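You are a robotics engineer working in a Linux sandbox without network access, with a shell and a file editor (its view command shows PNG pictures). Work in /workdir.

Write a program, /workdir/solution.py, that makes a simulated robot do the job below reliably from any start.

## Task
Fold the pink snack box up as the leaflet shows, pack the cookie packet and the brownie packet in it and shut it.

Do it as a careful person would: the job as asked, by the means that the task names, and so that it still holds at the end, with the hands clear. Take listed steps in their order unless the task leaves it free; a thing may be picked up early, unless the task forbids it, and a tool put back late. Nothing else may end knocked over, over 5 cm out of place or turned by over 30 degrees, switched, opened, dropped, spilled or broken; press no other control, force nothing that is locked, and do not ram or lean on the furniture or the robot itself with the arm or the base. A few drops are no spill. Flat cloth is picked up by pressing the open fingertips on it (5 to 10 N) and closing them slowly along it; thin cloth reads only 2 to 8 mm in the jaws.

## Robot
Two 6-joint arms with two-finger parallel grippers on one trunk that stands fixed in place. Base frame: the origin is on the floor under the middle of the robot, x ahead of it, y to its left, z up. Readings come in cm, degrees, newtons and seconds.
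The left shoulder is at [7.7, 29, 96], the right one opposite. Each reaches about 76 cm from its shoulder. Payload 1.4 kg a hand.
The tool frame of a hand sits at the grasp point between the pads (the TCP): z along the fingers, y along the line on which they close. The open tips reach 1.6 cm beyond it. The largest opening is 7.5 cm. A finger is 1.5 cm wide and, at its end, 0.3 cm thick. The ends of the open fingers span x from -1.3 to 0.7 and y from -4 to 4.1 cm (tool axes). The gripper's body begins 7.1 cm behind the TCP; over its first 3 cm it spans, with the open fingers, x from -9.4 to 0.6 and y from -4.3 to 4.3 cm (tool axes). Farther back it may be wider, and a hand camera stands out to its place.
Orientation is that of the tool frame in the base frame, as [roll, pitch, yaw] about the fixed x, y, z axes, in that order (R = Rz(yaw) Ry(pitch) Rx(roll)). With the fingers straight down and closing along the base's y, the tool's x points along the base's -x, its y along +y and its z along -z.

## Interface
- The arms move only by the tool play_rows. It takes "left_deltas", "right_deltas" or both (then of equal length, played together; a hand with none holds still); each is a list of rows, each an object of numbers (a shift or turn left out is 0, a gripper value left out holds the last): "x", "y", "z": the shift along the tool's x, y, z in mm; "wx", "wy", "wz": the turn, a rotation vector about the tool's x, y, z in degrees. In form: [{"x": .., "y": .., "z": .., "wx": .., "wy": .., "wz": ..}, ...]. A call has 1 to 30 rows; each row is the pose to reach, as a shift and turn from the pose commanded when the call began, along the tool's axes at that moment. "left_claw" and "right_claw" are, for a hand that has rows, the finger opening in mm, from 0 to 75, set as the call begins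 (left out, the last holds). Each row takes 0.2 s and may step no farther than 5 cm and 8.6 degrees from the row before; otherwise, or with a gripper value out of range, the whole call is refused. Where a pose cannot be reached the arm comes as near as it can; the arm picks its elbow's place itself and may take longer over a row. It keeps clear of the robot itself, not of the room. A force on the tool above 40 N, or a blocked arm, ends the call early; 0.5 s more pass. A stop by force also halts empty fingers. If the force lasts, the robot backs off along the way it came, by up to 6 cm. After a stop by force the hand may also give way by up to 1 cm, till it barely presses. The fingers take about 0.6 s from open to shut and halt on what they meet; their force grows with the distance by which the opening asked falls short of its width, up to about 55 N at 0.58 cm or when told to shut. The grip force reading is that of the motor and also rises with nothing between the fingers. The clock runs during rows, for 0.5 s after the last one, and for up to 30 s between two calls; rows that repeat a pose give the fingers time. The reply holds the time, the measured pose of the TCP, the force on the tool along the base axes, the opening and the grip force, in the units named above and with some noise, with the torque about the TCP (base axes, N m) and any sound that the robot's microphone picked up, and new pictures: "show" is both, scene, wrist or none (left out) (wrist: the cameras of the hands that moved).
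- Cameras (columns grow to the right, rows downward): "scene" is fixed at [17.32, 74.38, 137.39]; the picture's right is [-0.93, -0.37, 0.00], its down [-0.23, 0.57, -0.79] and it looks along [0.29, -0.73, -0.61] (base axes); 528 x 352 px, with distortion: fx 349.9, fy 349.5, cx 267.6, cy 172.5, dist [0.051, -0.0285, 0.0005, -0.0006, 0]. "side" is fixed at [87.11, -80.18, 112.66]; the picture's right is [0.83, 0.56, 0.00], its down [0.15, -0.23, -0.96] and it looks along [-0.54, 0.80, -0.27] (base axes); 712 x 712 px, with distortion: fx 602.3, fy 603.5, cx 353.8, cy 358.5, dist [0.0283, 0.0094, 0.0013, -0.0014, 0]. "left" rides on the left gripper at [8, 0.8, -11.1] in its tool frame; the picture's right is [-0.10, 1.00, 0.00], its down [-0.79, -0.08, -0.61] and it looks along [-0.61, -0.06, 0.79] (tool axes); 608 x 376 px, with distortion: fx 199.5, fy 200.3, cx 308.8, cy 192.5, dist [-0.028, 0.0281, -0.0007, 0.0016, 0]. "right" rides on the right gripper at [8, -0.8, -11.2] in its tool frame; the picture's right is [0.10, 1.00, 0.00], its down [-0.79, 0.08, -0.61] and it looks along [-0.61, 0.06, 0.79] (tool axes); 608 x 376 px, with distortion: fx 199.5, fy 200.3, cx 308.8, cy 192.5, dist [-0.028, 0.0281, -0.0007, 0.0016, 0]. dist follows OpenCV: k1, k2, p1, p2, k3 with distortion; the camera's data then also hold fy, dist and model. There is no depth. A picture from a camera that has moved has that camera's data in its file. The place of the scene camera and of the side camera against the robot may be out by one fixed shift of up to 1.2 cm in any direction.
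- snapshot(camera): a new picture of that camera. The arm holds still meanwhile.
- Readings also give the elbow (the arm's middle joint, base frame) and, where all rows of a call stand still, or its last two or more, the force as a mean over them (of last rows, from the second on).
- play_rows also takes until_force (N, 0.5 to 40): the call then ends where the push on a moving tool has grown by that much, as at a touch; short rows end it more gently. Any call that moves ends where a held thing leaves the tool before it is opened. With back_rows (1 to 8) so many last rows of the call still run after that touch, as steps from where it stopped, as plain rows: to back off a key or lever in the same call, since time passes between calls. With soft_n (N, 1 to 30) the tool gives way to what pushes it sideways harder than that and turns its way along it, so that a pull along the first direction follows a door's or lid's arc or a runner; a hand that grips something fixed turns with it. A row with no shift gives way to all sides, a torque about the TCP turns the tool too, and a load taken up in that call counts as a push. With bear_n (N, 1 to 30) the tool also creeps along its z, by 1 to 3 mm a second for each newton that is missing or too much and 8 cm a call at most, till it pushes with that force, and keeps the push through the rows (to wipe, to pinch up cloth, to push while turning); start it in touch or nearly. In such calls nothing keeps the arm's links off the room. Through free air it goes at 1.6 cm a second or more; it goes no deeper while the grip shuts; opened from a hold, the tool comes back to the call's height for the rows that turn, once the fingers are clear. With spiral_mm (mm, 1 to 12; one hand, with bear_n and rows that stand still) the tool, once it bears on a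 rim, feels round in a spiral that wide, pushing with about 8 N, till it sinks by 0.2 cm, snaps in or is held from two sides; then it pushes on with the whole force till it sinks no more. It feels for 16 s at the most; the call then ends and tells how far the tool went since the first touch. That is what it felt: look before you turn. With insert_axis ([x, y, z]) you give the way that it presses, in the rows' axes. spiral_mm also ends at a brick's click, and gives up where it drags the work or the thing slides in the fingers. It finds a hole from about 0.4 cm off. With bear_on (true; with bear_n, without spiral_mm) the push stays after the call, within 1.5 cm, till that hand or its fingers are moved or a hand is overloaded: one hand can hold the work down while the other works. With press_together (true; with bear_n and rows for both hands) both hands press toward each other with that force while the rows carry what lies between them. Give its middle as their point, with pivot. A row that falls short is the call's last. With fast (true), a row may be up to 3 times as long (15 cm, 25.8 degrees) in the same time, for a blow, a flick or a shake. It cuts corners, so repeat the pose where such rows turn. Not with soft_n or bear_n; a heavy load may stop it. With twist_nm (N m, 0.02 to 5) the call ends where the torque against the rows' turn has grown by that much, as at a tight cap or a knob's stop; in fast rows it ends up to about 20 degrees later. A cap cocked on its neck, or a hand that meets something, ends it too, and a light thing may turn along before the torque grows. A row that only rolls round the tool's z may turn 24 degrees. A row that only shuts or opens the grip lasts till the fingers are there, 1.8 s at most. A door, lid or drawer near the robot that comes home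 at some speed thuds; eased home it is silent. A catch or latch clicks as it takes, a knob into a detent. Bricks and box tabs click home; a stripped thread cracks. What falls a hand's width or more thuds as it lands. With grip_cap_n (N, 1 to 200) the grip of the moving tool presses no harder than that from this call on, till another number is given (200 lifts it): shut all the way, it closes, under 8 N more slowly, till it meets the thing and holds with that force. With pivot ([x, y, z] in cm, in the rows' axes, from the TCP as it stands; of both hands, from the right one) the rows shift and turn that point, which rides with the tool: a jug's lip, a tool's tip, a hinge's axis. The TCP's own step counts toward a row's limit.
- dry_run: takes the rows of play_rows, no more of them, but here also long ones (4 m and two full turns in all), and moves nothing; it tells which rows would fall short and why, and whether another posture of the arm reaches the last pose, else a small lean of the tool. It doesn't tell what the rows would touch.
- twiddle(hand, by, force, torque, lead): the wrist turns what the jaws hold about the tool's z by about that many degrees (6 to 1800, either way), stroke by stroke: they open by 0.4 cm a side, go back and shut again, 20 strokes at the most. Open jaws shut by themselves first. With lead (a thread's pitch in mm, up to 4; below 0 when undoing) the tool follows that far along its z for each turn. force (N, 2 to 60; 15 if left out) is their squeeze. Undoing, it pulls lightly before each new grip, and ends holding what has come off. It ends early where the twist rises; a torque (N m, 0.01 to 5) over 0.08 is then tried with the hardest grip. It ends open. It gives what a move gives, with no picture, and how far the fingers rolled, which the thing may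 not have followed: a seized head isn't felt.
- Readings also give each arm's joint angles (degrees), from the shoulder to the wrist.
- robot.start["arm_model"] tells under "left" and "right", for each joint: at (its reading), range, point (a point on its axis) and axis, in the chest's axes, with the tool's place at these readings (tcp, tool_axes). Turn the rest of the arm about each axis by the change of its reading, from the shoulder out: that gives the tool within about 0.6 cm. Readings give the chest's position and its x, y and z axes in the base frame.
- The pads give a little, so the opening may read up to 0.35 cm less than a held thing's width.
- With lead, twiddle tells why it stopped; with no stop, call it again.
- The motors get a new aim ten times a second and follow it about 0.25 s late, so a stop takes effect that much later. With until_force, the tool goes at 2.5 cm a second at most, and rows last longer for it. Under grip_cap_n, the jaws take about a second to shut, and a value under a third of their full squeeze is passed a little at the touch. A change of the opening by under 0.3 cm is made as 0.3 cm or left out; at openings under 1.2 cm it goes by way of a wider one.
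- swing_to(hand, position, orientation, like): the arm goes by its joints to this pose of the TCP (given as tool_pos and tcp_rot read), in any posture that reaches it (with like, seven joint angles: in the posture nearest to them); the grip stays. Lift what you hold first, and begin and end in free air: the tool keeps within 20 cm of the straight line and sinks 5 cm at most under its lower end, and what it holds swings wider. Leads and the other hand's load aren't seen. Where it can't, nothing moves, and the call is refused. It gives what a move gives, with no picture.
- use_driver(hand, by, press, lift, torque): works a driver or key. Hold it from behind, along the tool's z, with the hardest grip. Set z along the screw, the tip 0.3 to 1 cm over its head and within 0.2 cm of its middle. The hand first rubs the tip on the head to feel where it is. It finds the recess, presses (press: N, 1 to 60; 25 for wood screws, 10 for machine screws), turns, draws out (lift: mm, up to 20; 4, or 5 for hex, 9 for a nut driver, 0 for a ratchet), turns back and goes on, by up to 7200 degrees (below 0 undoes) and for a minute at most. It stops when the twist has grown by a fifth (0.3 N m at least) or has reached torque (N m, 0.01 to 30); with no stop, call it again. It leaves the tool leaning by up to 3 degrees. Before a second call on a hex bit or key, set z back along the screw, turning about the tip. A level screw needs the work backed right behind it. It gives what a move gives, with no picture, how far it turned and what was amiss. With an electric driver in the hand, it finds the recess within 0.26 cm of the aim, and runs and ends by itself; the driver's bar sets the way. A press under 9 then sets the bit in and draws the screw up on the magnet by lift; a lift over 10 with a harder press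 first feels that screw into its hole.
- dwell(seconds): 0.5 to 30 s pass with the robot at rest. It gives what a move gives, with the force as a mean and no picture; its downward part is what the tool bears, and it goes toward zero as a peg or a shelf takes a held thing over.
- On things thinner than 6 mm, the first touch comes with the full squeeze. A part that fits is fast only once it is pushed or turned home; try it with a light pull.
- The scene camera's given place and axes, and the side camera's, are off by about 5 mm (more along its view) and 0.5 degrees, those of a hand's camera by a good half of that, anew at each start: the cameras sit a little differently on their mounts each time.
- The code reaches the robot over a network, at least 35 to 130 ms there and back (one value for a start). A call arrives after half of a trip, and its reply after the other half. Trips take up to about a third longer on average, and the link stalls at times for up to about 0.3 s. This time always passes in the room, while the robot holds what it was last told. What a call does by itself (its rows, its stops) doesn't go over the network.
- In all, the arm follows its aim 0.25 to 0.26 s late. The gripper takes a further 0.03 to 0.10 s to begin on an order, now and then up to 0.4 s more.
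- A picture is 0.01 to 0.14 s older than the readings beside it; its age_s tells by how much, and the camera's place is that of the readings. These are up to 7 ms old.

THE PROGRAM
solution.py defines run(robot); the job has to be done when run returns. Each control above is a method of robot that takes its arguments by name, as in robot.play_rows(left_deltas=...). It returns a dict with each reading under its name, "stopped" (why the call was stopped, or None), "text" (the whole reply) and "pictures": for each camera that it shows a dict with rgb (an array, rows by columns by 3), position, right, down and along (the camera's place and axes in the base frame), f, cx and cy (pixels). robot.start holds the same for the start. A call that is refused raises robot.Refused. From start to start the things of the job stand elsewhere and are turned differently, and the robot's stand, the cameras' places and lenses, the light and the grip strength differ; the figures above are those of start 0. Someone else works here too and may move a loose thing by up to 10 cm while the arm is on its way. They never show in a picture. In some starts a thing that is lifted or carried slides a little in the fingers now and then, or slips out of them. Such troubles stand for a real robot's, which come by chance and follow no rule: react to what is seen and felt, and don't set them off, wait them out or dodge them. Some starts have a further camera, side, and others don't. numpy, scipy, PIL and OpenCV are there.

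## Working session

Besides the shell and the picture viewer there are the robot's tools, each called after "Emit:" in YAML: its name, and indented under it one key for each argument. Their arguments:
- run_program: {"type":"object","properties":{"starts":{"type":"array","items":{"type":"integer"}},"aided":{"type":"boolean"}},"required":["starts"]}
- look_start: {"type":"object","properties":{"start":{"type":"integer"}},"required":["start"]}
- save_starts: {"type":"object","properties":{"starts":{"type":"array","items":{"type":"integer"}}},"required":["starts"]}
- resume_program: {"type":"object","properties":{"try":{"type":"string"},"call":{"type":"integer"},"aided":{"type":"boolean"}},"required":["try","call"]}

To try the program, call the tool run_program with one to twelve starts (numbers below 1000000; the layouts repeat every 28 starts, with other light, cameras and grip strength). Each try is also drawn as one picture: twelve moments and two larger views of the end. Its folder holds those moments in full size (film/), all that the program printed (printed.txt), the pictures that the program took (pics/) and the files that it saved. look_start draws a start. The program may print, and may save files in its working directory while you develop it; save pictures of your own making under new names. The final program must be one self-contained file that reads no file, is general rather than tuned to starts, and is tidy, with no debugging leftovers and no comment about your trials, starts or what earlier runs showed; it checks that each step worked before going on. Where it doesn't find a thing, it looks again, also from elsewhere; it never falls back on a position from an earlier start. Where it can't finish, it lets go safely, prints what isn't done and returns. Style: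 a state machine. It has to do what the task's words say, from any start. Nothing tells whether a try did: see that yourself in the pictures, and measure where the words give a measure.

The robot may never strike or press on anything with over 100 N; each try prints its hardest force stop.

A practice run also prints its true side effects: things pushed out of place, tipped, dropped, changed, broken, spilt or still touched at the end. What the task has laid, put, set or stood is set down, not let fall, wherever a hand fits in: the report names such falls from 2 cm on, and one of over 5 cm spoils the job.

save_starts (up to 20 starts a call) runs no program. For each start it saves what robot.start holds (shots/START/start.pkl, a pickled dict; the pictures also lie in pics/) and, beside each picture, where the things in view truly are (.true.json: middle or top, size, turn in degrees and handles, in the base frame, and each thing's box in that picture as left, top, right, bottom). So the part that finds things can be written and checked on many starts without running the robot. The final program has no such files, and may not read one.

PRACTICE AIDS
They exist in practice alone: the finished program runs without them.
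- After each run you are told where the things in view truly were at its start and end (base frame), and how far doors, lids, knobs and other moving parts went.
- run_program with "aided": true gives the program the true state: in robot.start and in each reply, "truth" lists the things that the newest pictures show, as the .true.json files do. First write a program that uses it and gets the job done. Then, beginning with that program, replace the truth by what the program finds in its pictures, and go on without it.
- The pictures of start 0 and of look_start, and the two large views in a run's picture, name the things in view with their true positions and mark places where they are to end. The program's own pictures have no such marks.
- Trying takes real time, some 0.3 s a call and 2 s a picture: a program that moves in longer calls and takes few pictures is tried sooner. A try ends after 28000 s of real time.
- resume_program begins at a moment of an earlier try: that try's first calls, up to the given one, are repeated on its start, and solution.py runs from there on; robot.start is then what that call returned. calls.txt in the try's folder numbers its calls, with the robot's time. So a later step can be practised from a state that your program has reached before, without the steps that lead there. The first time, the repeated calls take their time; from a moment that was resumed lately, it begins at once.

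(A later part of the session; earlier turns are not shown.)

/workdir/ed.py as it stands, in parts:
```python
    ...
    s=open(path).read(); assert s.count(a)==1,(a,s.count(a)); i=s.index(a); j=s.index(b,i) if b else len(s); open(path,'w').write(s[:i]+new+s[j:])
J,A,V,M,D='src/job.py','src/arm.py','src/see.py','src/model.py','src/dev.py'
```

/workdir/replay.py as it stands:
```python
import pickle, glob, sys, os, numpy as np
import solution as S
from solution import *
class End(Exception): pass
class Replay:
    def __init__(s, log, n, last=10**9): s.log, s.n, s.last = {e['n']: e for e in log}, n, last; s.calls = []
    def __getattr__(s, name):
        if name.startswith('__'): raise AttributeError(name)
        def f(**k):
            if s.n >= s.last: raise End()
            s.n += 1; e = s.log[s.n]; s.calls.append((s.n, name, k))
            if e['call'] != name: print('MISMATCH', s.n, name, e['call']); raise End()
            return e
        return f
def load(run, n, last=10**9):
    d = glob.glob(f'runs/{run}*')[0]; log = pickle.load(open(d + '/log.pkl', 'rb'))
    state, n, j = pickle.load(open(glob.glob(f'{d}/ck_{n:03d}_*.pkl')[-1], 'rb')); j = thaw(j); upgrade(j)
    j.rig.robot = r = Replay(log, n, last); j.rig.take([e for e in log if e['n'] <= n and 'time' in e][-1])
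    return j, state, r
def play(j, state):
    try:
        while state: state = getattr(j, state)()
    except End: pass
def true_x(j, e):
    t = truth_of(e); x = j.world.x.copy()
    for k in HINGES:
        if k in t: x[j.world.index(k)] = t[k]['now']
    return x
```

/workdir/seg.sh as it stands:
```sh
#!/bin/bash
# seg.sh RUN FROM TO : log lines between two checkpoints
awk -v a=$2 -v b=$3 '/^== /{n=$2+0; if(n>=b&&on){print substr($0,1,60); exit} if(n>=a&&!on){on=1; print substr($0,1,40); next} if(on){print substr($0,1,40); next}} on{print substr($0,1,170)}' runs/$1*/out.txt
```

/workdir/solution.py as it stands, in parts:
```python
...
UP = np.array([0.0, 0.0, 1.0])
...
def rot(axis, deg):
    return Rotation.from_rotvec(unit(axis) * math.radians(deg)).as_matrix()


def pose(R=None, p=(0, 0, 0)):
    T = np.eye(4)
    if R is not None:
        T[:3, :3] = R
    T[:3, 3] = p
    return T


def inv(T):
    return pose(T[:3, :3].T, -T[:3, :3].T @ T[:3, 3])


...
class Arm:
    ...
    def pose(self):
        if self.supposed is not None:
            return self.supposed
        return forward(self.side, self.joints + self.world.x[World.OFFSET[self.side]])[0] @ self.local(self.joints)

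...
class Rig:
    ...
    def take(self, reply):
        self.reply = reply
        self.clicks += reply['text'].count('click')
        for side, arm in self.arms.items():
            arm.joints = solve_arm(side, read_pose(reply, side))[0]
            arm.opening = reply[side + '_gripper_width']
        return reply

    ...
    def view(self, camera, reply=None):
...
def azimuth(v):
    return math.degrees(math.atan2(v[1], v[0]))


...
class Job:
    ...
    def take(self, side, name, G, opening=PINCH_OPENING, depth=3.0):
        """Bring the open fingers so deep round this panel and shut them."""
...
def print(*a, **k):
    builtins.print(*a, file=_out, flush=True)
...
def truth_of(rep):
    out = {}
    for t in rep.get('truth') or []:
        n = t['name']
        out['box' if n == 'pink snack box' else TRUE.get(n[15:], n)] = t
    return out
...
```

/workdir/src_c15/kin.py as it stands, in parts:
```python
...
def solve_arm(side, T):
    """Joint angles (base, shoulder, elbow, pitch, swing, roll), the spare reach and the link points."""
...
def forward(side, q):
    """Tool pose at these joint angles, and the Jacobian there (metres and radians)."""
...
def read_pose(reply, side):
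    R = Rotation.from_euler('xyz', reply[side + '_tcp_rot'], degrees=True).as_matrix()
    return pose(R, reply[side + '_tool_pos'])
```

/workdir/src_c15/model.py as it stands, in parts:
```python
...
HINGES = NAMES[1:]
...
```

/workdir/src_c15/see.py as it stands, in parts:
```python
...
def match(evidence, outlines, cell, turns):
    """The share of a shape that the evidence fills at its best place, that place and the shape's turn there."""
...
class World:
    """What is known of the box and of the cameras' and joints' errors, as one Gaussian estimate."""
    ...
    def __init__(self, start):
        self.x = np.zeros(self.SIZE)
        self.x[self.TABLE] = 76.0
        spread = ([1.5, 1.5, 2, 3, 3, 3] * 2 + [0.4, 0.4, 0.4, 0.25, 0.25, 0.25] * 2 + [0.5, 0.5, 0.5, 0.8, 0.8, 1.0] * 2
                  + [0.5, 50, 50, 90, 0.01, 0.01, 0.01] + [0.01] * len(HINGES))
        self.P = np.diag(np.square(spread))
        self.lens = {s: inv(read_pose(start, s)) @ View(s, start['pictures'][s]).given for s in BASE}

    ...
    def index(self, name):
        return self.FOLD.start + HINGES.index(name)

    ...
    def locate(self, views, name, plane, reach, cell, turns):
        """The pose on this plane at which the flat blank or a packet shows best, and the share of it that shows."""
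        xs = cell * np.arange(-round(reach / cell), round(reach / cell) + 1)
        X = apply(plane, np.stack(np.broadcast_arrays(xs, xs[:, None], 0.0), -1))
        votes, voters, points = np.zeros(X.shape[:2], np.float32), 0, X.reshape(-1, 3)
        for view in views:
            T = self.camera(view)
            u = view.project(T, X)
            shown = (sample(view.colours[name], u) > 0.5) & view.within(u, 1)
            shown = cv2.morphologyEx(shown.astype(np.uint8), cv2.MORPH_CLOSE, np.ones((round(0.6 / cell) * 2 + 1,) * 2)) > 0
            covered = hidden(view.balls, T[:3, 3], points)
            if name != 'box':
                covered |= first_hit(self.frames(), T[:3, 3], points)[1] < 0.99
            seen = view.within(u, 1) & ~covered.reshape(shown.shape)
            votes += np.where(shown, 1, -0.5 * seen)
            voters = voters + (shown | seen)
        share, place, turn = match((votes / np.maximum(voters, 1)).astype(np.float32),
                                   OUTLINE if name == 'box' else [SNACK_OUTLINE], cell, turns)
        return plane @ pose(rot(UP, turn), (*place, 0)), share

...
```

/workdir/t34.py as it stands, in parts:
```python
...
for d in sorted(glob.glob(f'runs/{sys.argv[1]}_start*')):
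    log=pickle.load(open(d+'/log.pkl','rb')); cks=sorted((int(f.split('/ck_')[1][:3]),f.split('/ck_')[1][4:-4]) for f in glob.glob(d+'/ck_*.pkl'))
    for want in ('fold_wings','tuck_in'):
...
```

View /workdir/v/a.png

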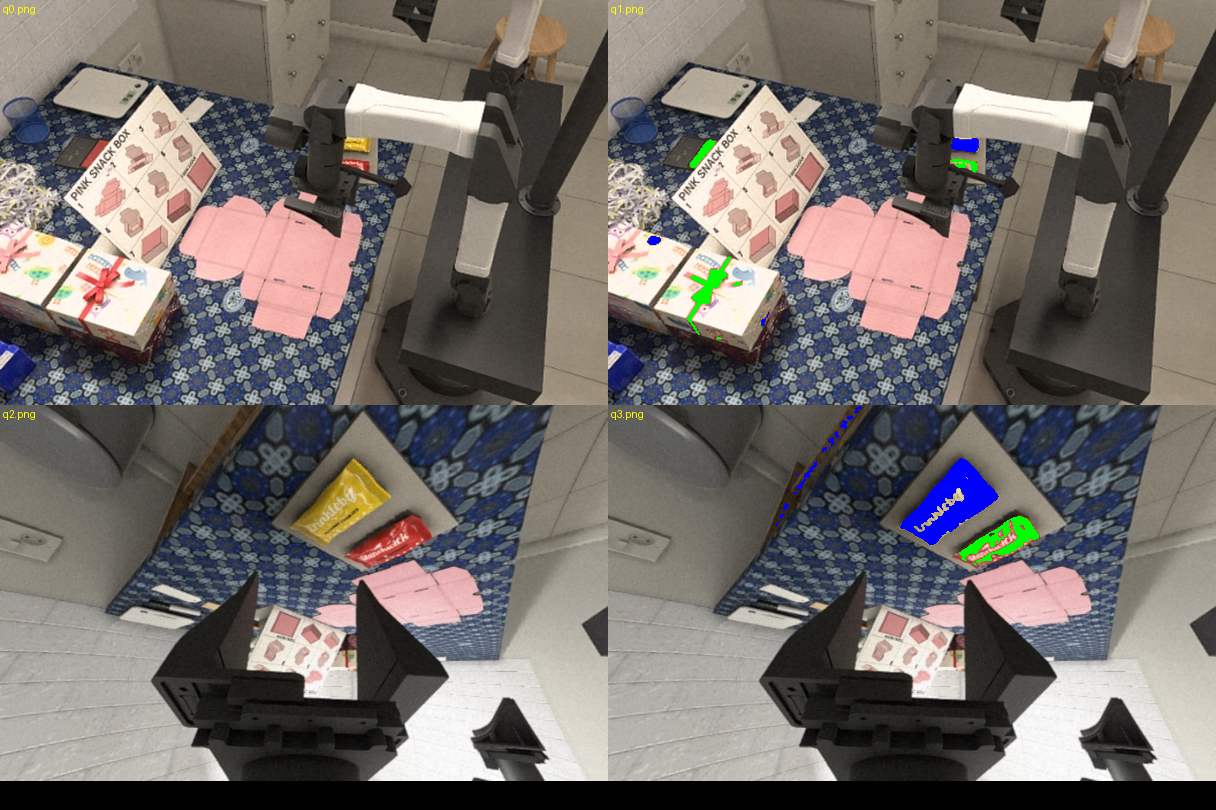

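```bash
cd /workdir; cat > t41.py <<'E'
import pickle,glob,sys,re
from replay import *
import solution as S
src=open('src/see.py').read()
import inspect,textwrap
code=textwrap.dedent(inspect.getsource(S.World.locate))
def variant(r):
    ns={}; exec(code.replace('round(0.6 / cell)',f'round({r} / cell)'),S.__dict__,ns); return ns['locate']
V={r:variant(r) for r in (0.6,1.0,1.3)}
for run in sys.argv[1:]:
    d=glob.glob(f'runs/{run}*')[0]; log=pickle.load(open(d+'/log.pkl','rb')); byn={e['n']:e for e in log}
    cks=sorted(int(re.findall(r'ck_(\d+)',f)[0]) for f in glob.glob(d+'/ck_*.pkl'))
    spots=[l.split()[:4] for l in open(d+'/out.txt') if ' spot ' in l][2:]
    if '104' in run: spots=[('22','','brownie','r'),('22','','cookie','r')]
    j=None
    for n,_,name,c in spots:
        n=int(n); e=byn[n]
        if 'pictures' not in e or not e['pictures'] or e.get('balls') is None: continue
        if j is None: j,_,_=load(run,cks[3] if '104' not in run else 17)
        W=j.world; W.x=e['x'].copy(); cam=list(e['pictures'])[0]
        j.rig.take([q for q in log if q['n']<=n and 'time' in q][-1]); j.rig.robot=Replay(log,n-1)
        v=j.rig.view(cam)
        p=[truth_of(q).get(name+' packet') for q in log if q['n']<=n]; p=[a for a in p if a][-1]
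        plane=pose(rot(UP,p['yaw']),p['centre']); out=[]
        for r,f in V.items():
            T,s=f(W,[v],name,plane,17,0.34,range(-90,90,12)); T,s2=f(W,[v],name,T,8.5,0.15,range(-9,10,3))
            w=(inv(plane)@T); out.append(f'{s:.2f}/{s2:.2f} {w[0,3]:+.1f},{w[1,3]:+.1f},{(azimuth(w[:,0])+90)%180-90:+.0f}')
        print(run[-3:],n,name[:2],cam[0],' | '.join(out))
E
time python3 t41.py 039_start104 039_start90 039_start92 039_start94 039_start111
```

```text
104 22 br r 0.58/0.50 -0.7,-0.5,-6 | 0.58/0.67 -0.5,-0.2,+3 | 0.58/0.67 -0.5,-0.2,+3
104 22 co r 0.69/0.79 -0.2,-0.9,+0 | 0.70/0.80 -0.2,-0.9,+3 | 0.70/0.81 -0.2,-0.9,+3
t90 240 co r 0.66/0.78 +0.0,+0.1,+3 | 0.67/0.79 -0.0,+0.1,+6 | 0.67/0.79 -0.0,+0.1,+6
t90 242 co r 0.57/0.68 -0.0,-0.4,+6 | 0.59/0.71 -0.1,-0.4,+6 | 0.59/0.71 -0.1,-0.4,+6
t90 251 co r 0.08/0.11 +0.9,-0.8,-30 | 0.10/0.13 +0.8,-0.7,-30 | 0.12/0.13 +0.8,-0.7,-30
t90 260 co r 0.51/0.60 +0.0,+0.3,-6 | 0.59/0.72 +0.0,+0.3,-6 | 0.61/0.72 +0.0,+0.3,-6
t90 263 br r 0.53/0.66 +0.2,-0.1,+6 | 0.53/0.66 +0.2,-0.1,+6 | 0.53/0.66 +0.2,-0.1,+6
t90 265 br r 0.23/0.31 +0.0,-1.7,+6 | 0.26/0.33 +0.0,-1.7,+6 | 0.26/0.33 +0.0,-1.7,+6
t90 272 br r 0.67/0.77 -0.7,-0.5,+0 | 0.70/0.79 -0.5,-0.5,-3 | 0.71/0.79 -0.5,-0.5,-3
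t90 281 br r 0.73/0.85 -0.1,+0.3,+0 | 0.73/0.86 -0.1,+0.3,+0 | 0.73/0.86 -0.1,+0.3,+0
t90 281 co r 0.42/0.45 -0.3,+0.3,-6 | 0.52/0.60 -0.3,+0.3,-6 | 0.52/0.60 -0.3,+0.3,-6
t92 243 co r 0.65/0.75 -0.8,+0.7,+6 | 0.65/0.76 -0.8,+0.7,+6 | 0.65/0.76 -0.8,+0.7,+6
t92 245 co r 0.59/0.69 -0.7,+0.1,+6 | 0.61/0.71 -0.7,+0.1,+6 | 0.61/0.72 -0.7,+0.1,+6
t92 252 co r 0.14/0.21 -0.1,-1.5,-15 | 0.35/0.44 -0.5,-1.6,-6 | 0.37/0.53 -0.5,-1.6,-6
t92 260 co r 0.69/0.80 -0.5,-1.0,+3 | 0.69/0.80 -0.5,-1.0,+3 | 0.69/0.80 -0.5,-1.0,+3
t92 263 br r 0.42/0.51 -0.7,+0.5,+6 | 0.50/0.64 -0.7,+0.5,+6 | 0.54/0.65 -0.7,+0.5,+6
t92 265 br r 0.21/0.26 -0.8,-0.7,+6 | 0.21/0.28 -0.7,-0.7,+6 | 0.23/0.28 -0.7,-0.7,+6
t92 274 br r 0.20/0.25 -2.3,-1.9,+42 | 0.20/0.27 -2.3,-1.9,+42 | 0.20/0.27 -2.3,-1.9,+42
t92 283 br r 0.64/0.72 -1.0,-0.8,+6 | 0.64/0.74 -1.0,-0.8,+6 | 0.64/0.74 -1.0,-0.8,+6
t92 283 co r 0.66/0.78 -0.7,-1.0,+6 | 0.66/0.79 -0.7,-1.0,+6 | 0.66/0.79 -0.7,-1.0,+6
t94 226 co r 0.64/0.73 -0.2,+0.2,+6 | 0.65/0.75 -0.2,+0.2,+6 | 0.65/0.75 -0.2,+0.2,+6
t94 228 co r 0.60/0.69 -0.2,-0.2,+6 | 0.60/0.70 -0.2,-0.2,+6 | 0.60/0.70 -0.2,-0.2,+6
t94 237 co r 0.55/0.56 -1.4,-1.6,+6 | 0.59/0.66 -1.4,-1.6,+6 | 0.60/0.70 -1.5,-1.5,+6
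t94 245 co r 0.68/0.77 -0.7,-1.0,+6 | 0.70/0.80 -0.5,-1.0,+3 | 0.71/0.81 -0.5,-1.0,+3
t94 248 br r 0.52/0.52 -0.2,+0.5,+6 | 0.52/0.62 -0.2,+0.5,+6 | 0.52/0.62 -0.2,+0.5,+6
t94 250 br r 0.11/0.19 +0.0,-0.1,+6 | 0.16/0.32 +0.0,-0.1,+6 | 0.23/0.32 +0.0,-0.1,+6
t94 258 br r 0.10/0.19 -0.3,-2.2,-30 | 0.10/0.26 -0.3,-2.2,-30 | 0.14/0.19 -0.1,-2.4,-42
t94 266 br r 0.72/0.81 -1.0,-0.5,+6 | 0.72/0.82 -1.2,-0.5,+3 | 0.72/0.82 -1.2,-0.5,+3
t94 266 co r 0.72/0.83 -1.0,-0.9,+0 | 0.72/0.83 -0.9,-0.9,+0 | 0.72/0.83 -0.9,-0.9,+0
111 245 co r 0.67/0.79 +0.7,-1.9,-6 | 0.68/0.80 +0.7,-1.9,-6 | 0.69/0.81 +0.7,-1.9,-6
111 247 co r 0.58/0.70 +0.7,-2.5,-6 | 0.60/0.72 +0.7,-2.5,-6 | 0.60/0.72 +0.7,-2.5,-6
111 256 co r 0.61/0.70 +1.3,-1.0,-6 | 0.61/0.71 +1.3,-1.0,-6 | 0.63/0.71 +1.3,-1.0,-6
111 262 co r 0.70/0.81 +1.2,-0.5,-3 | 0.70/0.81 +1.2,-0.5,-3 | 0.70/0.81 +1.2,-0.5,-3
111 265 br r 0.54/0.64 +0.5,-2.5,-6 | 0.54/0.65 +0.5,-2.5,-6 | 0.56/0.62 +0.5,-2.8,-3
111 267 br r 0.11/0.13 +0.5,-5.2,+6 | 0.11/0.18 +0.5,-5.2,+6 | 0.11/0.18 +0.5,-5.2,+6
111 276 br r 0.52/0.59 +0.6,-1.1,+6 | 0.53/0.60 +0.7,-1.2,+6 | 0.53/0.60 +0.7,-1.2,+6
111 285 br r 0.69/0.81 +1.2,-0.5,-3 | 0.70/0.81 +1.3,-0.6,-3 | 0.70/0.81 +1.3,-0.6,-3
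111 285 co r 0.62/0.70 +1.0,-0.6,-6 | 0.62/0.70 +1.0,-0.6,-6 | 0.62/0.70 +1.0,-0.6,-6
real	0m29.868s
user	0m52.294s
sys	0m1.937s
```

```bash
cd /workdir; for d in runs/038_start* runs/039_start*; do echo -n "${d:5:12} "; grep -E "^== .*-> (fold_ears|hand_over|square_back|fold_side|lock_side|place_box)" $d/out.txt | head -9 | sed -E 's/.*-> (....)[a-z_]* F=([0-9]+) B=([0-9]+).*/\1 \2,\3/' | tr '\n' '|' | cut -c1-120; grep -E " under [lr] |carried . .*" $d/out.txt | grep -B1 -A1 -E "under l" | head -3 | awk '{printf "%s ", $4}'; echo; done; sed -n '/^class Arm/,/^class Rig/p' src/arm.py
```

```text
038_start56 fold 88,88|hand 89,77|fold 88,77|squa 88,68|fold 88,90|lock 86,86|fold 86,88|== 199 t536 c149 -> lock_side F=87 efR=90 e
8.9,-1.9,3.8 -18.2,-1.0,-2.8 9.6,-1.9,3.9 
038_start58 fold 89,92|hand 89,80|fold 88,80|squa 87,70|fold 87,92|lock 86,90|fold 86,88|lock 86,88|== 205 t546 c202 -> place_box F=
8.9,-1.7,3.6 -18.0,-1.2,-2.9 9.5,-1.5,3.8 
038_start59 fold 89,86|hand 89,74|fold 89,75|squa 89,68|fold 89,88|lock 88,86|fold 88,88|lock 88,88|== 208 t539 c141 -> place_box F=
8.9,-2.1,3.8 -18.1,-1.0,-2.8 9.4,-2.1,4.0 
038_start60 fold 89,90|hand 89,79|fold 90,79|squa 90,68|fold 90,92|lock 88,89|fold 88,89|== 202 t526 c138 -> lock_side F=88 efR=90 e
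8.7,-1.3,4.1 -17.9,-1.1,-2.7 9.7,-1.6,4.2 
038_start63 fold 89,90|hand 89,79|fold 88,79|squa 88,76|fold 88,92|lock 85,88|fold 86,88|lock 86,88|== 250 t593 c155 -> place_box F=
8.9,-0.8,3.8 -18.2,-1.1,-2.9 9.9,-0.8,3.9 
038_start65 
038_start67 fold 89,85|hand 89,76|fold 88,76|squa 88,68|fold 88,89|lock 87,86|fold 88,88|== 221 t575 c152 -> lock_side F=88 efR=90 e
9.0,-0.6,3.9 -18.3,-1.0,-2.8 9.5,-0.6,4.0 
038_start68 fold 89,84|hand 89,74|fold 87,74|squa 87,68|fold 87,86|lock 84,84|fold 86,88|== 195 t513 c140 -> lock_side F=87 efR=90 e
8.7,-0.6,4.3 -18.2,0.1,-2.8 9.4,-0.5,4.2 
038_start70 fold 89,90|hand 89,78|fold 88,78|squa 88,70|fold 88,92|lock 85,88|fold 86,88|== 200 t505 c133 -> lock_side F=87 efR=90 e
8.5,-0.9,4.0 -18.3,-0.8,-2.7 8.9,-0.6,4.3 
038_start73 fold 89,90|hand 88,78|fold 89,78|squa 88,71|fold 88,92|lock 88,89|fold 88,89|== 204 t563 c226 -> lock_side F=88 efR=90 e
8.5,-2.3,3.4 -18.0,-1.0,-2.7 9.1,-2.2,3.5 
038_start77 
038_start79 fold 89,91|hand 89,79|fold 89,79|squa 89,75|fold 89,92|lock 85,88|fold 87,88|== 207 t528 c148 -> lock_side F=87 efR=90 e
8.6,-0.8,4.2 -18.0,-0.3,-3.0 9.4,-0.8,4.4 
039_start100 fold 89,92|hand 88,80|fold 88,80|squa 88,71|fold 88,92|lock 86,90|fold 87,90|lock 87,90|== 224 t543 c120 -> place_box F=
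9.1,-0.7,3.3 -18.0,-1.1,-3.0 10.1,-0.6,3.5 
039_start102 fold 90,89|hand 90,79|fold 90,79|squa 90,76|fold 90,92|lock 85,88|fold 86,88|lock 86,88|fold 91,88|
9.0,-0.8,3.0 -18.1,0.1,-3.0 9.6,-0.8,3.0 
039_start104 
039_start106 fold 90,87|hand 90,77|fold 89,77|squa 89,68|fold 89,88|lock 87,86|fold 87,88|lock 87,88|fold 91,88|
9.0,-2.0,3.8 -18.3,-1.0,-2.8 9.8,-2.2,3.9 
039_start110 fold 89,92|hand 88,80|fold 80,80|squa 80,74|fold 80,92|lock 83,90|

039_start111 fold 88,92|hand 88,80|fold 88,80|squa 88,77|fold 88,92|lock 86,89|fold 86,89|== 219 t527 c125 -> lock_side F=87 efR=90 e
8.6,-0.9,4.0 -18.2,-1.0,-2.7 9.1,-1.1,4.0 
039_start85 
039_start89 
039_start90 fold 90,90|hand 89,80|fold 89,80|squa 89,70|fold 89,92|lock 86,89|fold 86,89|== 214 t552 c150 -> lock_side F=88 efR=90 e
8.5,-1.7,4.1 -18.1,-0.0,-2.9 9.3,-1.5,4.1 
039_start92 fold 88,92|hand 86,79|fold 86,80|squa 86,75|fold 86,92|lock 86,90|fold 86,90|== 217 t576 c165 -> lock_side F=86 efR=90 e
8.5,-2.3,3.9 -17.9,-1.1,-3.1 8.9,-2.0,4.0 
039_start94 fold 89,89|hand 89,77|fold 89,77|squa 88,68|fold 88,91|lock 90,88|fold 90,88|lock 90,88|== 218 t572 c171 -> place_box F=
8.4,-0.8,4.2 -17.9,-1.2,-2.6 9.2,-0.8,4.1 
039_start97 fold 88,92|hand 86,81|fold 86,82|squa 87,73|fold 87,92|lock 90,88|fold 90,88|lock 90,88|== 221 t518 c107 -> place_box F=
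8.7,-0.8,3.3 -18.2,-1.2,-2.6 9.5,-0.9,3.4 
class Arm:
    """Turns true poses and forces into commands for a soft arm with joint friction."""

    def __init__(self, side, world, start):
        self.side, self.world, self.supposed = side, world, None
        self.command = read_pose(start, side)
        self.joints = solve_arm(side, self.command)[0]
        self.opening = start[side + '_gripper_width']
        self.way, self.learnt = np.zeros(6), np.zeros((2, 6))
        self.nudge, self.nudged_at = np.zeros(6), self.joints
        self.wanted = self.joints
        self.goal = Step(self.pose())
        self.load = NO_BALLS
        self.in_step = False

    def ordered(self, step):
        """The joint angles that would be ordered for this step, and the reach that it leaves to spare."""
        q, spare, _ = solve_arm(self.side, step.T)
        q = q - self.world.x[World.OFFSET[self.side]]
        return q + self.give(q, step) if step.force.any() else q, spare

    def strain(self, step):
        """0 for a step well within the arm's limits, over 3 for one beyond them."""
        q, spare = self.ordered(as_step(step))
        room = min((q - LIMITS[:, 0]).min(), (LIMITS[:, 1] - q).min(), (q[2] - 28) * 0.7, spare * 12)
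        return (max(11 - room, 0) / 5) ** 2

    def faded(self, joints):
        """The part of the last picture's correction that still holds at these joint angles."""
        return self.nudge * math.exp(-np.sum(((joints - self.nudged_at) / 40.0) ** 2))

    def local(self, joints):
        M = shifted(self.world.lens[self.side], self.world.x[World.MOUNT[self.side]])
        return shifted(M, self.faded(joints)) @ inv(M)

    def pose(self):
        if self.supposed is not None:
            return self.supposed
        return forward(self.side, self.joints + self.world.x[World.OFFSET[self.side]])[0] @ self.local(self.joints)

    def balls(self):
        return np.vstack([arm_balls(self.side, self.pose(), self.opening), carried(self.pose(), self.load)])

    def joints_for(self, T):
        offset = self.world.x[World.OFFSET[self.side]]
        q = solve_arm(self.side, T)[0] - offset
        return solve_arm(self.side, T @ inv(self.local(q)))[0] - offset

    def give(self, q, step):
        T, J = forward(self.side, q)
        return J.T @ np.r_[step.force, np.cross(T[:3, :3] @ step.at / 100, step.force)] / STIFFNESS

    def lag(self, q):
        """How far each joint stays behind its command, by the way that it last went."""
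        T = forward(self.side, q)[0]
        load = np.linalg.norm((apply(T, (-TOOL_OFF, 0, -LINK6)) - BASE[self.side])[:2]) - 30
        band = FRICTION + (0, 0.037 * load, 0, 0, 0, 0)
        up, down = band + self.learnt[0], self.learnt[1] - band
        return (up + down) / 2 + self.way * (up - down) / 2 - (0, 0.1 + 0.012 * load, 0, 0, 0, 0)

    def plan(self, steps):
        commands = []
        for step in steps:
            q = self.joints_for(step.T)
            self.way = np.clip(self.way + 10 * (q - self.wanted), -1, 1)
            aimed = q + LATE * (q - self.wanted) + self.lag(q) + self.give(q, step)
            self.wanted, self.goal = q, step
            commands.append(forward(self.side, np.clip(aimed, LIMITS[:, 0] + 0.5, LIMITS[:, 1] - 0.5))[0])
        return commands

    def rows(self, commands):
        back, rows = inv(self.command), []
        for T in commands:
            D = back @ T
            rows.append(dict(zip(('x', 'y', 'z', 'wx', 'wy', 'wz'), map(float, np.r_[D[:3, 3] * 10, turn_of(D[:3, :3])]))))
        self.command = commands[-1]
        return rows

    def learn(self):
        """In free air, what is left between the wanted and the reached joint angles is friction."""
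        error = self.wanted - self.joints
        self.learnt = np.clip(self.learnt + 0.8 * error * np.array([self.way > 0.8, self.way < -0.8]), -0.8, 0.8)

    def anchor(self):
        """Take the place that the hand has got to as the place that it was sent to."""
        self.goal = Step(self.pose(), self.goal.force, self.goal.at)
        self.wanted = self.joints_for(self.goal.T)

    def force(self):
        """The force that the fingertips exert, from how far the joints stand off their command."""
        T, J = forward(self.side, self.joints)
        off = solve_arm(self.side, self.command)[0] - self.joints - self.lag(self.joints)
        lever = T[:3, :3] @ self.goal.at / 100
        A = (J[:3] + np.cross(J[3:].T, lever).T).T / STIFFNESS[:, None]
        return np.linalg.lstsq(A, off, rcond=None)[0]


class Rig:
```

```bash
cd /workdir; sed -n '/^class Rig/,$p' src/arm.py
```

```text
class Rig:
    """The robot's two arms and cameras, and what has been seen with them."""

    def __init__(self, robot):
        self.robot, self.reply = robot, robot.start
        self.world = World(robot.start)
        self.arms = {s: Arm(s, self.world, robot.start) for s in BASE}
        self.things, self.table, self.clicks = NO_BALLS, None, 0

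    def take(self, reply):
        self.reply = reply
        self.clicks += reply['text'].count('click')
        for side, arm in self.arms.items():
            arm.joints = solve_arm(side, read_pose(reply, side))[0]
            arm.opening = reply[side + '_gripper_width']
        return reply

    def swing(self, side, T):
        arm = self.arms[side]
        q = arm.joints_for(T)
        C = forward(side, q)[0]
        angles = Rotation.from_matrix(C[:3, :3]).as_euler('xyz', degrees=True)
        self.take(self.robot.swing_to(hand=side, position=C[:3, 3].tolist(), orientation=angles.tolist()))
        arm.command, arm.goal, arm.wanted, arm.in_step = C, Step(T), arm.joints, True
        arm.way = np.clip((q - arm.joints) / FRICTION, -1, 1)

    def regain(self, side):
        """After a move was cut short, give the arm a known command again, away from the robot if it is too near."""
        arm = self.arms[side]
        for _ in range(3):
            try:
                if not arm.in_step:
                    self.swing(side, arm.goal.T)
            except self.robot.Refused:
                self.move({side: arm.goal.moved((3.0, 0, 2.0))}, speed=20)

    def move(self, paths, speed=12.0, turn=30.0, claws=None, rest=1, **options):
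        """Lead the hands through these steps together; speed in cm and turn in degrees a second."""
        claws = claws or {}
        paths = {s: [as_step(p) for p in (path if isinstance(path, list) else [path])]
                 for s, path in paths.items()}
        for side in claws:
            paths.setdefault(side, [self.arms[side].goal])
        count = max(len(p) for p in paths.values())
        paths = {s: [self.arms[s].goal] + p + [p[-1]] * (count - len(p)) for s, p in paths.items()}
        shares = [max(max(np.linalg.norm(apply(p[i].T, TIP) - apply(p[i + 1].T, TIP)) / speed,
                          np.linalg.norm(turn_of(p[i].T[:3, :3].T @ p[i + 1].T[:3, :3])) / turn,
                          np.linalg.norm(p[i].force - p[i + 1].force) / 15, 1e-3) for p in paths.values()) / 0.2
                  for i in range(count)]
        ends = np.r_[0, np.cumsum(shares)]
        marks = np.interp(np.linspace(0, ends[-1], math.ceil(ends[-1]) + 1)[1:], ends, np.arange(count + 1))
        for batch in np.array_split(marks, math.ceil(len(marks) / 26)):
            parts = [(min(int(m), count - 1), m - min(int(m), count - 1)) for m in batch]
            parts += parts[-1:] * (rest if batch[-1] == marks[-1] else 1)
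            commands = {s: self.arms[s].plan([p[i].toward(p[i + 1], k) for i, k in parts]) for s, p in paths.items()}
            if not self.play(commands, claws, **options):
                return False
        return True

    def play(self, commands, claws, **options):
        dense = {s: [] for s in commands}
        for i in range(len(next(iter(commands.values())))):
            last = {s: dense[s][-1] if i else self.arms[s].command for s in commands}
            n = max(math.ceil(max(np.linalg.norm(last[s][:3, 3] - c[i][:3, 3]) / 4.8,
                                  np.linalg.norm(turn_of(last[s][:3, :3].T @ c[i][:3, :3])) / 8.3, 0.1))
                    for s, c in commands.items())
            for s, c in commands.items():
                dense[s] += [blend(last[s], c[i], (k + 1) / n) for k in range(n)]
        for k in range(0, len(next(iter(dense.values()))), 30):
            call = {s + '_deltas': self.arms[s].rows(c[k:k + 30]) for s, c in dense.items()}
            call.update({s + '_claw': float(np.clip(w * 10, 0, 75)) for s, w in claws.items()})
            reply = self.take(self.robot.play_rows(**call, **options))
            if reply['stopped'] or 'out of reach' in reply['text']:
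                for side in BASE if reply['stopped'] else commands:
                    arm = self.arms[side]
                    arm.command = forward(side, arm.joints + (0 if reply['stopped'] else arm.lag(arm.joints)))[0]
                    arm.wanted, arm.goal, arm.in_step = arm.joints, Step(arm.pose(), at=arm.goal.at), False
                return False
        return True

    def insist(self, paths, speed=12.0, rest=1, **options):
        """Move, and go on where the move stops only because card has slid between the fingers."""
        goals = {side: arm.goal for side, arm in self.arms.items()}
        goals.update({side: path[-1] if isinstance(path, list) else path for side, path in paths.items()})
        done = self.move(paths, speed, rest=rest, **options)
        for _ in range(3):
            if not done and 'held thing' in (self.reply['stopped'] or ''):
                done = self.move(goals, speed, rest=rest)
        return done

    def miss(self, side):
        arm = self.arms[side]
        return apply(arm.goal.T, arm.goal.at) - apply(arm.pose(), arm.goal.at)

    def settle(self, side, within=0.12, tries=3):
        """In free air: correct the command until the fingertips are where they should be."""
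        arm = self.arms[side]
        for _ in range(tries):
            arm.learn()
            if np.linalg.norm(self.miss(side)) < within:
                break
            error = arm.joints_for(arm.goal.T) - arm.joints
            arm.way = np.where(np.abs(error) > 0.12, np.sign(error), 0.7 * arm.way)
            self.play({side: arm.plan([arm.goal] * 2)}, {})

    def touch(self, side, step, way=-UP):
        """Go to this step and on along the way until the fingertips stop. Gives how far past it they got."""
        arm, reached = self.arms[side], []
        for depth in np.arange(0.45, 2.5, 0.45):
            self.move({side: step.moved(way * depth)}, speed=2.5)
            reached.append((apply(arm.pose(), step.at) - apply(step.T, step.at)) @ way)
            if len(reached) > 1 and reached[-1] - reached[-2] < 0.2:
                break
        arm.goal = step.moved(way * reached[-1])
        arm.wanted = arm.joints_for(arm.goal.T)
        return reached[-1]

    def room(self, balls, frames, other):
        """For each ball, the gap to the card, the table, the things on it and the other arm."""
        others = np.vstack([other, self.things])
        near = cdist(balls[:, :3], others[:, :3]) - others[:, 3] - 1.0
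        near[:, :len(other)] -= berths(balls, other)
        fixed = np.minimum(balls[:, 2] - self.world.x[World.TABLE], near.min(1)) - balls[:, 3]
        if self.table:
            fixed = np.minimum(fixed, self.table.gaps(balls, self.world.x[World.TABLE]))
        return np.minimum(fixed, panel_gaps(frames, balls).min(0))

    def gaps(self, side, step, opening, frames, other):
        """For each ball of the arm at this step, the gap to the nearest thing."""
        step = as_step(step)
        balls = arm_balls(side, step.T, opening)
        shelf = shelf_gaps(balls)
        if shelf.min() < 4 + np.linalg.norm(step.force) / 2:
            shelf = shelf_gaps(arm_balls(side, forward(side, self.arms[side].ordered(step)[0])[0], opening))
        return np.minimum.reduce([shelf, 2 * shelf - 1.6, self.room(balls, frames, other)])

    def trouble(self, side, step, opening, frames, other):
        """How near this step comes to a collision or to the arm's limits; 0 where there is room."""
        lack = np.maximum(ROOM - self.gaps(side, step, opening, frames, other), 0)
        return float((lack ** 2).max() + 0.05 * (lack ** 2).sum()) + self.arms[side].strain(step)

    def route(self, side, T, opening):
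        """Joint angles on a short way to this pose that keeps clear of everything."""
        arm, frames = self.arms[side], self.world.frames()
        other = self.arms[OTHER[side]].balls()
        a, b = solve_arm(side, arm.goal.T)[0], solve_arm(side, T)[0]

        def gaps(q):
            T = forward(side, q)[0]
            own = self.gaps(side, T, opening, frames, other)
            return np.r_[own, self.room(carried(T, arm.load), frames, other)] if len(arm.load) else own
        ends = gaps(a), gaps(b)

        def lack(q):
            need = np.minimum(ends[0] + 0.06 * np.abs(q - a).max(), ends[1] + 0.06 * np.abs(q - b).max())
            return (np.minimum(need, 2.2) - 0.2 - gaps(q)).max()

        def dense(path):
            return [p + (q - p) * s for p, q in zip(path, path[1:])
                    for s in np.linspace(0, 1, int(np.abs((q - p) * SWEEP).max() / 2.5) + 2)[1:]]

        random, paths = np.random.default_rng(0), [[a, b]]
        for k in range(500):
            size = random.uniform(0.2, 1.5)
            shift = size * (random.normal(0, 1, 6) * (9, 6, 8, 14, 14, 10) - (0, 12, 0, 0, 0, 0))
            shares = [random.random()] if k % 2 else [0.3 * random.random(), 1 - 0.3 * random.random()]
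            vias = [a + s * (b - a) + shift + size * random.normal(0, 4, 6) for s in shares]
            paths.append([a, *np.clip(vias, LIMITS[:, 0] + 3, LIMITS[:, 1] - 3), b])
        paths.sort(key=lambda path: np.linalg.norm(np.diff(path, axis=0) * SWEEP, axis=1).sum())
        best, least = paths[0], np.inf
        for path in paths:
            points, worst = path[1:-1] + list(random.permutation(dense(path))), 0.0
            for q in points:
                worst = max(worst, lack(q))
                if worst >= least:
                    break
            else:
                best, least = path, worst
                if least <= 0:
                    break
        if least > 0: print('route', side, 'lack', round(least, 2))  #D
        return dense(best)

    def travel(self, side, goal, opening=None):
        """Bring the hand to this step through free air."""
        goal = as_step(goal)
        arm = self.arms[side]
        for _ in range(2):
            self.regain(side)
            route = self.route(side, goal.T, max(opening or 0, arm.opening))
            path = [Step(forward(side, q)[0], at=goal.at) for q in route[:-1]] + [goal]
            if self.move({side: path}, speed=18, turn=40, claws=None if opening is None else {side: opening}):
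                return
        need(np.linalg.norm(apply(arm.pose(), TIP) - apply(goal.T, TIP)) < 2.5, f'the {side} arm is stopped on its way')

    def balls(self):
        return np.vstack([arm.balls() for arm in self.arms.values()])

    def view(self, camera, reply=None):
        view = View(camera, (reply or self.robot.snapshot(camera=camera))['pictures'][camera])
        if camera in BASE:
            arm = self.arms[camera]
            view.joints = arm.joints = solve_arm(camera, view.given @ inv(self.world.lens[camera]))[0]
            view.nudge = arm.faded(arm.joints)
        view.mind(self.world.camera(view), self.balls())
        return view

    def adopt(self, fit, views):
        self.world.accept(fit, views)
        for view in views:
            if view.name in BASE:
                self.arms[view.name].nudge, self.arms[view.name].nudged_at = view.nudge, view.joints

    def look(self, *cameras, otherwise=()):
        """Take pictures and fit the estimate to them, starting from it and from each of these other states."""
        views, world = [self.view(c) for c in cameras], self.world
        for view in views:
            if view.name in BASE:
                world.fit_tips(view, self.arms[view.name].opening)
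        fit = world.recognise(views, otherwise)
        if fit['share'] > 0.5 and fit['seen'].sum() >= ENOUGH_SEEN:
            self.adopt(fit, views)
        return fit, views
```

```bash
cd /workdir; cat > t42.py <<'E'
import pickle,glob,sys,re
from replay import *
for d in sorted(glob.glob('runs/039_start*')+glob.glob('runs/038_start6*')):
    lines=open(d+'/out.txt').read().split('\n')
    ns=[(int(l.split()[0]),l.split()[1]) for l in lines if re.match(r'\d+ (shut l|squared r|outer r|roll 25 r|roll 100 r|shut r|lock 200 r)',l)]
    n0=[n for n,t in ns if t=='squared']
    if not n0: continue
    ns=[(n,t) for n,t in ns if n>=n0[0]][:6]
    log={e['n']:e for e in pickle.load(open(d+'/log.pkl','rb'))}; out=[]
    for n,t in ns:
        e=log[n]; x=e['x']; q=solve_arm('left',read_pose(e,'left'))[0]; T=forward('left',q+x[World.OFFSET['left']])[0]
        y=rot(UP,x[39]).T@T[:3,1]; F=math.degrees(math.acos(y[2]*np.sign(y[1]))); tr=truth_of(e)
        out.append(f"{t[:4]} h{F:.0f} e{x[43+HINGES.index('front')]:.0f} t{tr['front']['now']:.0f}")
    print(d[5:17],' | '.join(out))
E
python3 t42.py; ./seg.sh 039_start110 43 75; for d in runs/03[89]_start*; do echo -n "$(grep -c '^plan_ear' $d/out.txt) "; done
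```

```text
038_start60 squa h90 e90 t90 | oute h89 e90 t89 | roll h88 e89 t88 | roll h88 e89 t88 | shut h88 e89 t88 | lock h88 e89 t88
038_start63 squa h90 e88 t88 | oute h87 e88 t85 | roll h87 e88 t85 | roll h87 e88 t85 | shut h87 e88 t85 | lock h87 e88 t85
038_start67 squa h89 e88 t88 | oute h88 e88 t88 | roll h87 e88 t86 | roll h87 e88 t86 | shut h87 e88 t87 | lock h87 e88 t87
038_start68 squa h88 e88 t87 | oute h86 e88 t85 | roll h85 e83 t83 | roll h85 e83 t83 | shut h85 e83 t84 | lock h85 e83 t84
039_start100 squa h89 e88 t88 | oute h87 e88 t86 | roll h87 e88 t87 | roll h87 e88 t87 | shut h87 e88 t86 | lock h87 e88 t86
039_start102 squa h90 e90 t90 | oute h87 e89 t85 | roll h86 e89 t84 | roll h86 e89 t84 | shut h86 e89 t85 | lock h86 e89 t85
039_start106 squa h89 e89 t89 | oute h88 e89 t88 | roll h88 e89 t87 | roll h88 e89 t87 | shut h88 e89 t87 | lock h88 e89 t87
039_start110 squa h81 e80 t80 | oute h84 e80 t83 | roll h83 e81 t82 | roll h83 e81 t82 | shut h83 e81 t83 | lock h83 e81 t83
039_start111 squa h89 e89 t88 | oute h88 e89 t87 | roll h87 e88 t86 | roll h87 e88 t86 | shut h87 e88 t86 | lock h87 e88 t86
039_start90 squa h89 e89 t89 | oute h88 e89 t86 | roll h87 e89 t85 | roll h87 e89 t85 | shut h87 e89 t86 | lock h87 e89 t85
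039_start92 squa h87 e85 t86 | oute h86 e85 t85 | roll h86 e85 t85 | roll h86 e85 t85 | shut h86 e85 t86 | lock h86 e85 t85
039_start94 squa h89 e89 t88 | oute h92 e89 t91 | roll h90 e89 t90 | roll h90 e89 t90 | shut h91 e89 t90 | lock h91 e89 t90
039_start97 squa h87 e87 t87 | oute h91 e87 t91 | roll h90 e87 t90 | roll h90 e87 t90 | shut h90 e87 t90 | lock h90 e87 t90
== 43 t89 c21 -> place_blank efL=56 co=4
way [  46.   28. -103.] -> [  43.   21. -112.] 19.2 8.6
place ear_fL left [0.77 0.64 0.  ] 85 True 4 4 0.16
46 look  l 0.91 n144 d -0.3,0.1,0.8  
49 round l -10.8,-8.9,3.6 F -0,0,1 w 2.59 
50 shut l -10.7,-8.9,3.6 F -0,-0,1 w 0.22 efL=55
51 look  l 0.92 n146 d -0.2,-0.1,0.6  
52 carried l -8.9,-9.1,4.3 F 0,-0,1 w 0.22 efL=84 box=46.4,28.2,-103
53 carried l -9.0,-9.1,4.3 F 0,0,0 w 0.22 efL=85 box=43.4,21.4,-111
54 look  l 0.90 n159 d -0.2,-0.2,0.3  
== 55 t110 c26 -> prop_lid efL=85 co=41.
57 carried l -8.7,-9.5,4.1 F -0,-1,2 w 0.22 F=-1 ebR=1 efL=84 box=41.5,21.3,-113,t1,z76.4
58 under r 8.5,18.4,-4.3 F -1,-0,0 w 7.01 B=1
59 carried l -8.7,-8.9,4.5 F -0,1,-2 w 0.22 F=9 B=0 efL=85 box=41.7,21.3,-113
60 carried l -11.1,-8.7,4.1 F 1,-0,-0 w 0.22 F=5 B=1 efL=61 co=40.5,-9.3,77.6,28 br=48.3,-5.1,77.6,28 box=40.7,21.4,-121,t1,z76.3
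64 look  l 1.00 n110 d -0.2,-0.2,-0.5  
Setback in prop_lid: the lid does not rest on the finger
== 65 t134 c32 -> take_stock ebR=1 efL=5
69 look  s 0.87 n48 d -0.1,0.0,-0.2 oR=3/0 
71 look  r 0.88 n131 d -0.2,0.2,-0.2  
74 look  l 1.00 n161 d -0.1,-0.3,-0.4  
stock {'ear_fL': 53}
== 75 t180 c58 -> place_blank efL=56 co=40.5,-9.3,77.6,28 br
1 1 1 1 1 1 1 1 1 1 0 1 1 1 0 1 1 1 3 6 1 1 1 1 
```

```bash
cd /workdir; cat fake.py; python3 - <<'E'
import json,glob
for s in range(28):
    f=glob.glob(f'shots/{s}/pics/*scene.true.json') or glob.glob(f'shots/{s}/*scene*.true.json')
    t=json.load(open(f[0])); t=t if isinstance(t,list) else t.get('things',t)
    b=[a for a in t if a['name']=='pink snack box']; bd=[a for a in t if a['name']=='snack board']
    print(s,[ (round(a['centre'][0]),round(a['centre'][1]),round(a['yaw'])) for a in b+bd],end='; ')
E
grep -n "OUTLINE\|^HALF\|^WALL\|^CARD\|^RIM_" src/model.py | head -20
```

```text
# kinematic stand-in: checks that a program runs and that its poses are reachable
import pickle, sys, json, numpy as np, os
os.environ.setdefault('ST', sys.argv[1])
import solution as S
from scipy.spatial.transform import Rotation
RIG=[]
_init=S.Rig.__init__
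def init(s,r): _init(s,r); RIG.append(s)
S.Rig.__init__=init
class Fake:
    class Refused(Exception): pass
    def __init__(s,st):
        s.start=pickle.load(open(f'shots/{st}/start.pkl','rb'))
        s.start['truth']=json.load(open(f'shots/{st}/pics/000_scene.true.json'))['things']
        s.r=dict(s.start); s.T={h:S.read_pose(s.r,h) for h in S.BASE}; s.t=0; s.n=0
        s.lens={h:S.inv(s.T[h])@S.View(h,s.r['pictures'][h]).given for h in S.BASE}
    def rep(s):
        for h,T in s.T.items(): s.r[h+'_tool_pos']=T[:3,3].tolist(); s.r[h+'_tcp_rot']=Rotation.from_matrix(T[:3,:3]).as_euler('xyz',degrees=True).tolist()
        s.r['time']=s.t; s.n+=1; return dict(s.r)
    def play_rows(s,**k):
        P={}
        for h in S.BASE:
            if h+'_deltas' in k:
                P[h]=[s.T[h]@S.pose(S.from_turn([r['wx'],r['wy'],r['wz']]),np.array([r['x'],r['y'],r['z']])/10) for r in k[h+'_deltas']]
                w=min(P[h],key=lambda T:S.slack(h,T))
                if S.slack(h,w)<2: print('call',s.n+1,h,'slack',round(S.slack(h,w),1),S.solve_arm(h,w)[0].round())
                s.T[h]=P[h][-1]; n=len(P[h])
            if h+'_claw' in k: s.r[h+'_gripper_width']=max(k[h+'_claw']/10, 5.0 if k.get('grip_cap_n')==S.SNACK_GRIP else 0.5 if k.get('grip_cap_n')==20 else 0.2)
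        s.r['text']='click click' if k.get('grip_cap_n')==6 else ''
        g=99;lo=99;sh=99;pk=99
        for i in range(n):
            a,b=(S.arm_balls(h,P[h][i] if h in P else s.T[h],s.r[h+'_gripper_width']) for h in S.BASE)
            g=min(g,(np.linalg.norm(a[:,None,:3]-b[None,:,:3],axis=-1)-a[:,3:]-b[:,3]).min())
            th=RIG[-1].things if RIG else []
            if len(th): pk=min(pk,(S.cdist(np.vstack([a,b])[:,:3],th[:,:3])-th[:,3]-np.vstack([a,b])[:,3:]).min())
            c=np.vstack([a[48:-8],b[48:-8]]); lo=min(lo,(c[:,2]-c[:,3]-76).min())
            sh=min(sh,(np.hypot(np.maximum(c[:,0]-14,0),np.maximum(c[:,2]-89.5,0))-c[:,3]).min())
        if g<1 or lo<0.5 or sh<1.5 or pk<0.7: print('call',s.n+1,'arms gap %.1f table %.1f shelf %.1f packets %.1f'%(g,lo,sh,pk))
        s.t+=0.2*n+0.6; return s.rep()
    def swing_to(s,hand,position,orientation):
        s.T[hand]=S.pose(Rotation.from_euler('xyz',orientation,degrees=True).as_matrix(),position); return s.rep()
    def snapshot(s,camera):
        p=dict(s.start['pictures'][camera]); p['rgb']=p['rgb']*0; s.t+=0.2
        if camera in S.BASE:
            C=s.T[camera]@s.lens[camera]; p.update(position=C[:3,3],right=C[:3,0],down=C[:3,1],along=C[:3,2])
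        s.n+=1; return dict(pictures={camera:p},text='',stopped=None,truth=s.start['truth'])
    def dwell(s,seconds): s.t+=seconds; return s.rep()
S.Arm.give=lambda *a:0
S.Arm.lag=lambda *a:np.zeros(6)
def touch(self,side,step,way=None): self.move({side:step}); return 0.0
S.Rig.touch=touch
S.Rig.look=lambda g,*c,**k:({'share':1.0,'seen':np.full(17,30.),'agreed':np.full(17,30.)},[g.view(x) for x in c])
S.Job.spot=lambda *a:True
import glob
EDGES=[26,30,30,26,31,31,26,26,36,25,21,24,26,37,33,25,26,26,26,26,24,22,23,32,26,32,31,29]
def things(st): return {t['name']:t for f in glob.glob(f'shots/{st}/pics/*.true.json') for t in json.load(open(f))['things']}
def map_table(j):
    st=int(os.environ['ST'])%28; t=things(st); e=EDGES[st]
    j.snacks={n:S.pose(S.rot(S.UP,t[n+' packet']['yaw']),t[n+' packet']['centre']) for n in S.SNACKS}; j.mind_snacks()
    V=j.sights[:3]
    for v in V[:]:
        fit=j.world.fit([v],12)
        if fit['share']>0.7: j.world.accept(fit,[v])
        else: V.remove(v)
    a,b=(T[:3,3] for T in j.snacks.values())
    tb=j.rig.table=S.Table(j.world,V,S.pose(S.rot(S.UP,S.azimuth(b-a)),(a+b)/2)); print('edge seen',tb.edge,e); tb.edge=e; j.sights=[]
    x,y=np.moveaxis(tb.CELLS,-1,0)
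    tb.to_tall=tb.distances((tb.to_tall<0)&((y>22)&(y<62)|(x>e+43)&(y>-20)))
    if os.path.exists(f'fk/table{st}.pkl'): tb.edge,tb.to_tall=pickle.load(open(f'fk/table{st}.pkl','rb'))
    j.world.x[:36]=0; j.world.x[36]=76; b=t['pink snack box']; j.world.x[37:40]=(*b['centre'][:2],b['yaw'])
    return 'lift_ear'
S.Job.map_table=map_table
if __name__=="__main__":
    f=Fake(int(sys.argv[1])%28); S.run(f); print("time",round(f.t),"calls",f.n)
0 [(38, 19, -75)]; 1 [(52, 18, 7)]; 2 [(45, 11, -98)]; 3 [(40, 12, -77)]; 4 [(46, 24, -92)]; 5 [(54, 30, 158), (50, -9, -96)]; 6 [(40, 29, -90)]; 7 [(40, 18, -77)]; 8 [(48, 16, -88)]; 9 [(46, 14, 51)]; 10 [(43, 21, -13)]; 11 [(36, 27, -76)]; 12 [(38, 27, -112)]; 13 [(49, 23, -91)]; 14 [(45, 22, -100)]; 15 [(41, 13, -116), (48, -18, 40)]; 16 [(41, 30, -121)]; 17 [(40, 16, -98), (41, -17, 144)]; 18 [(41, 30, -74)]; 19 [(45, 19, -65)]; 20 [(42, 24, -87)]; 21 [(38, 8, -97)]; 22 [(33, 29, -86)]; 23 [(44, 14, -121)]; 24 [(41, 21, -99)]; 25 [(45, 7, -106)]; 26 [(46, 28, -104)]; 27 [(52, 2, 29)]; 5:CARD = 0.26
6:HALF_X, HALF_Y, WALL = 8.83, 6.15, 5.33
45:OUTLINE = [np.array(PANELS[n][3], float) for n in NAMES]
77:    for k, outline in list(enumerate(OUTLINE)) + [(0, s) for s in slots]:
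86:                          and inside(OUTLINE[j], (p + 0.05 * n)[None])[0]]
87:                near = any(inside(OUTLINE[j], (p + 0.3 * n)[None])[0] for j in range(len(NAMES)) if j != k)
90:                rows.append([k, *p, CARD / 2, *n, 0, joined[0] if joined else -1, near, not any(outline is o for o in OUTLINE)])
95:RIM_PANEL, RIM_POINT, RIM_NORMAL, RIM_JOINED, RIM_SLOT = _edge_points()
117:            i = np.nonzero((s > 0) & (s < share) & (P > OUTLINE[k].min(0)).all(1) & (P < OUTLINE[k].max(0)).all(1))[0]
118:            i = i[inside(OUTLINE[k], P[i])]
126:    for outline in OUTLINE:
147:SNACK_OUTLINE = np.array([(-2.6, -5.0), (2.6, -5.0), (2.6, 5.0), (-2.6, 5.0)])
```

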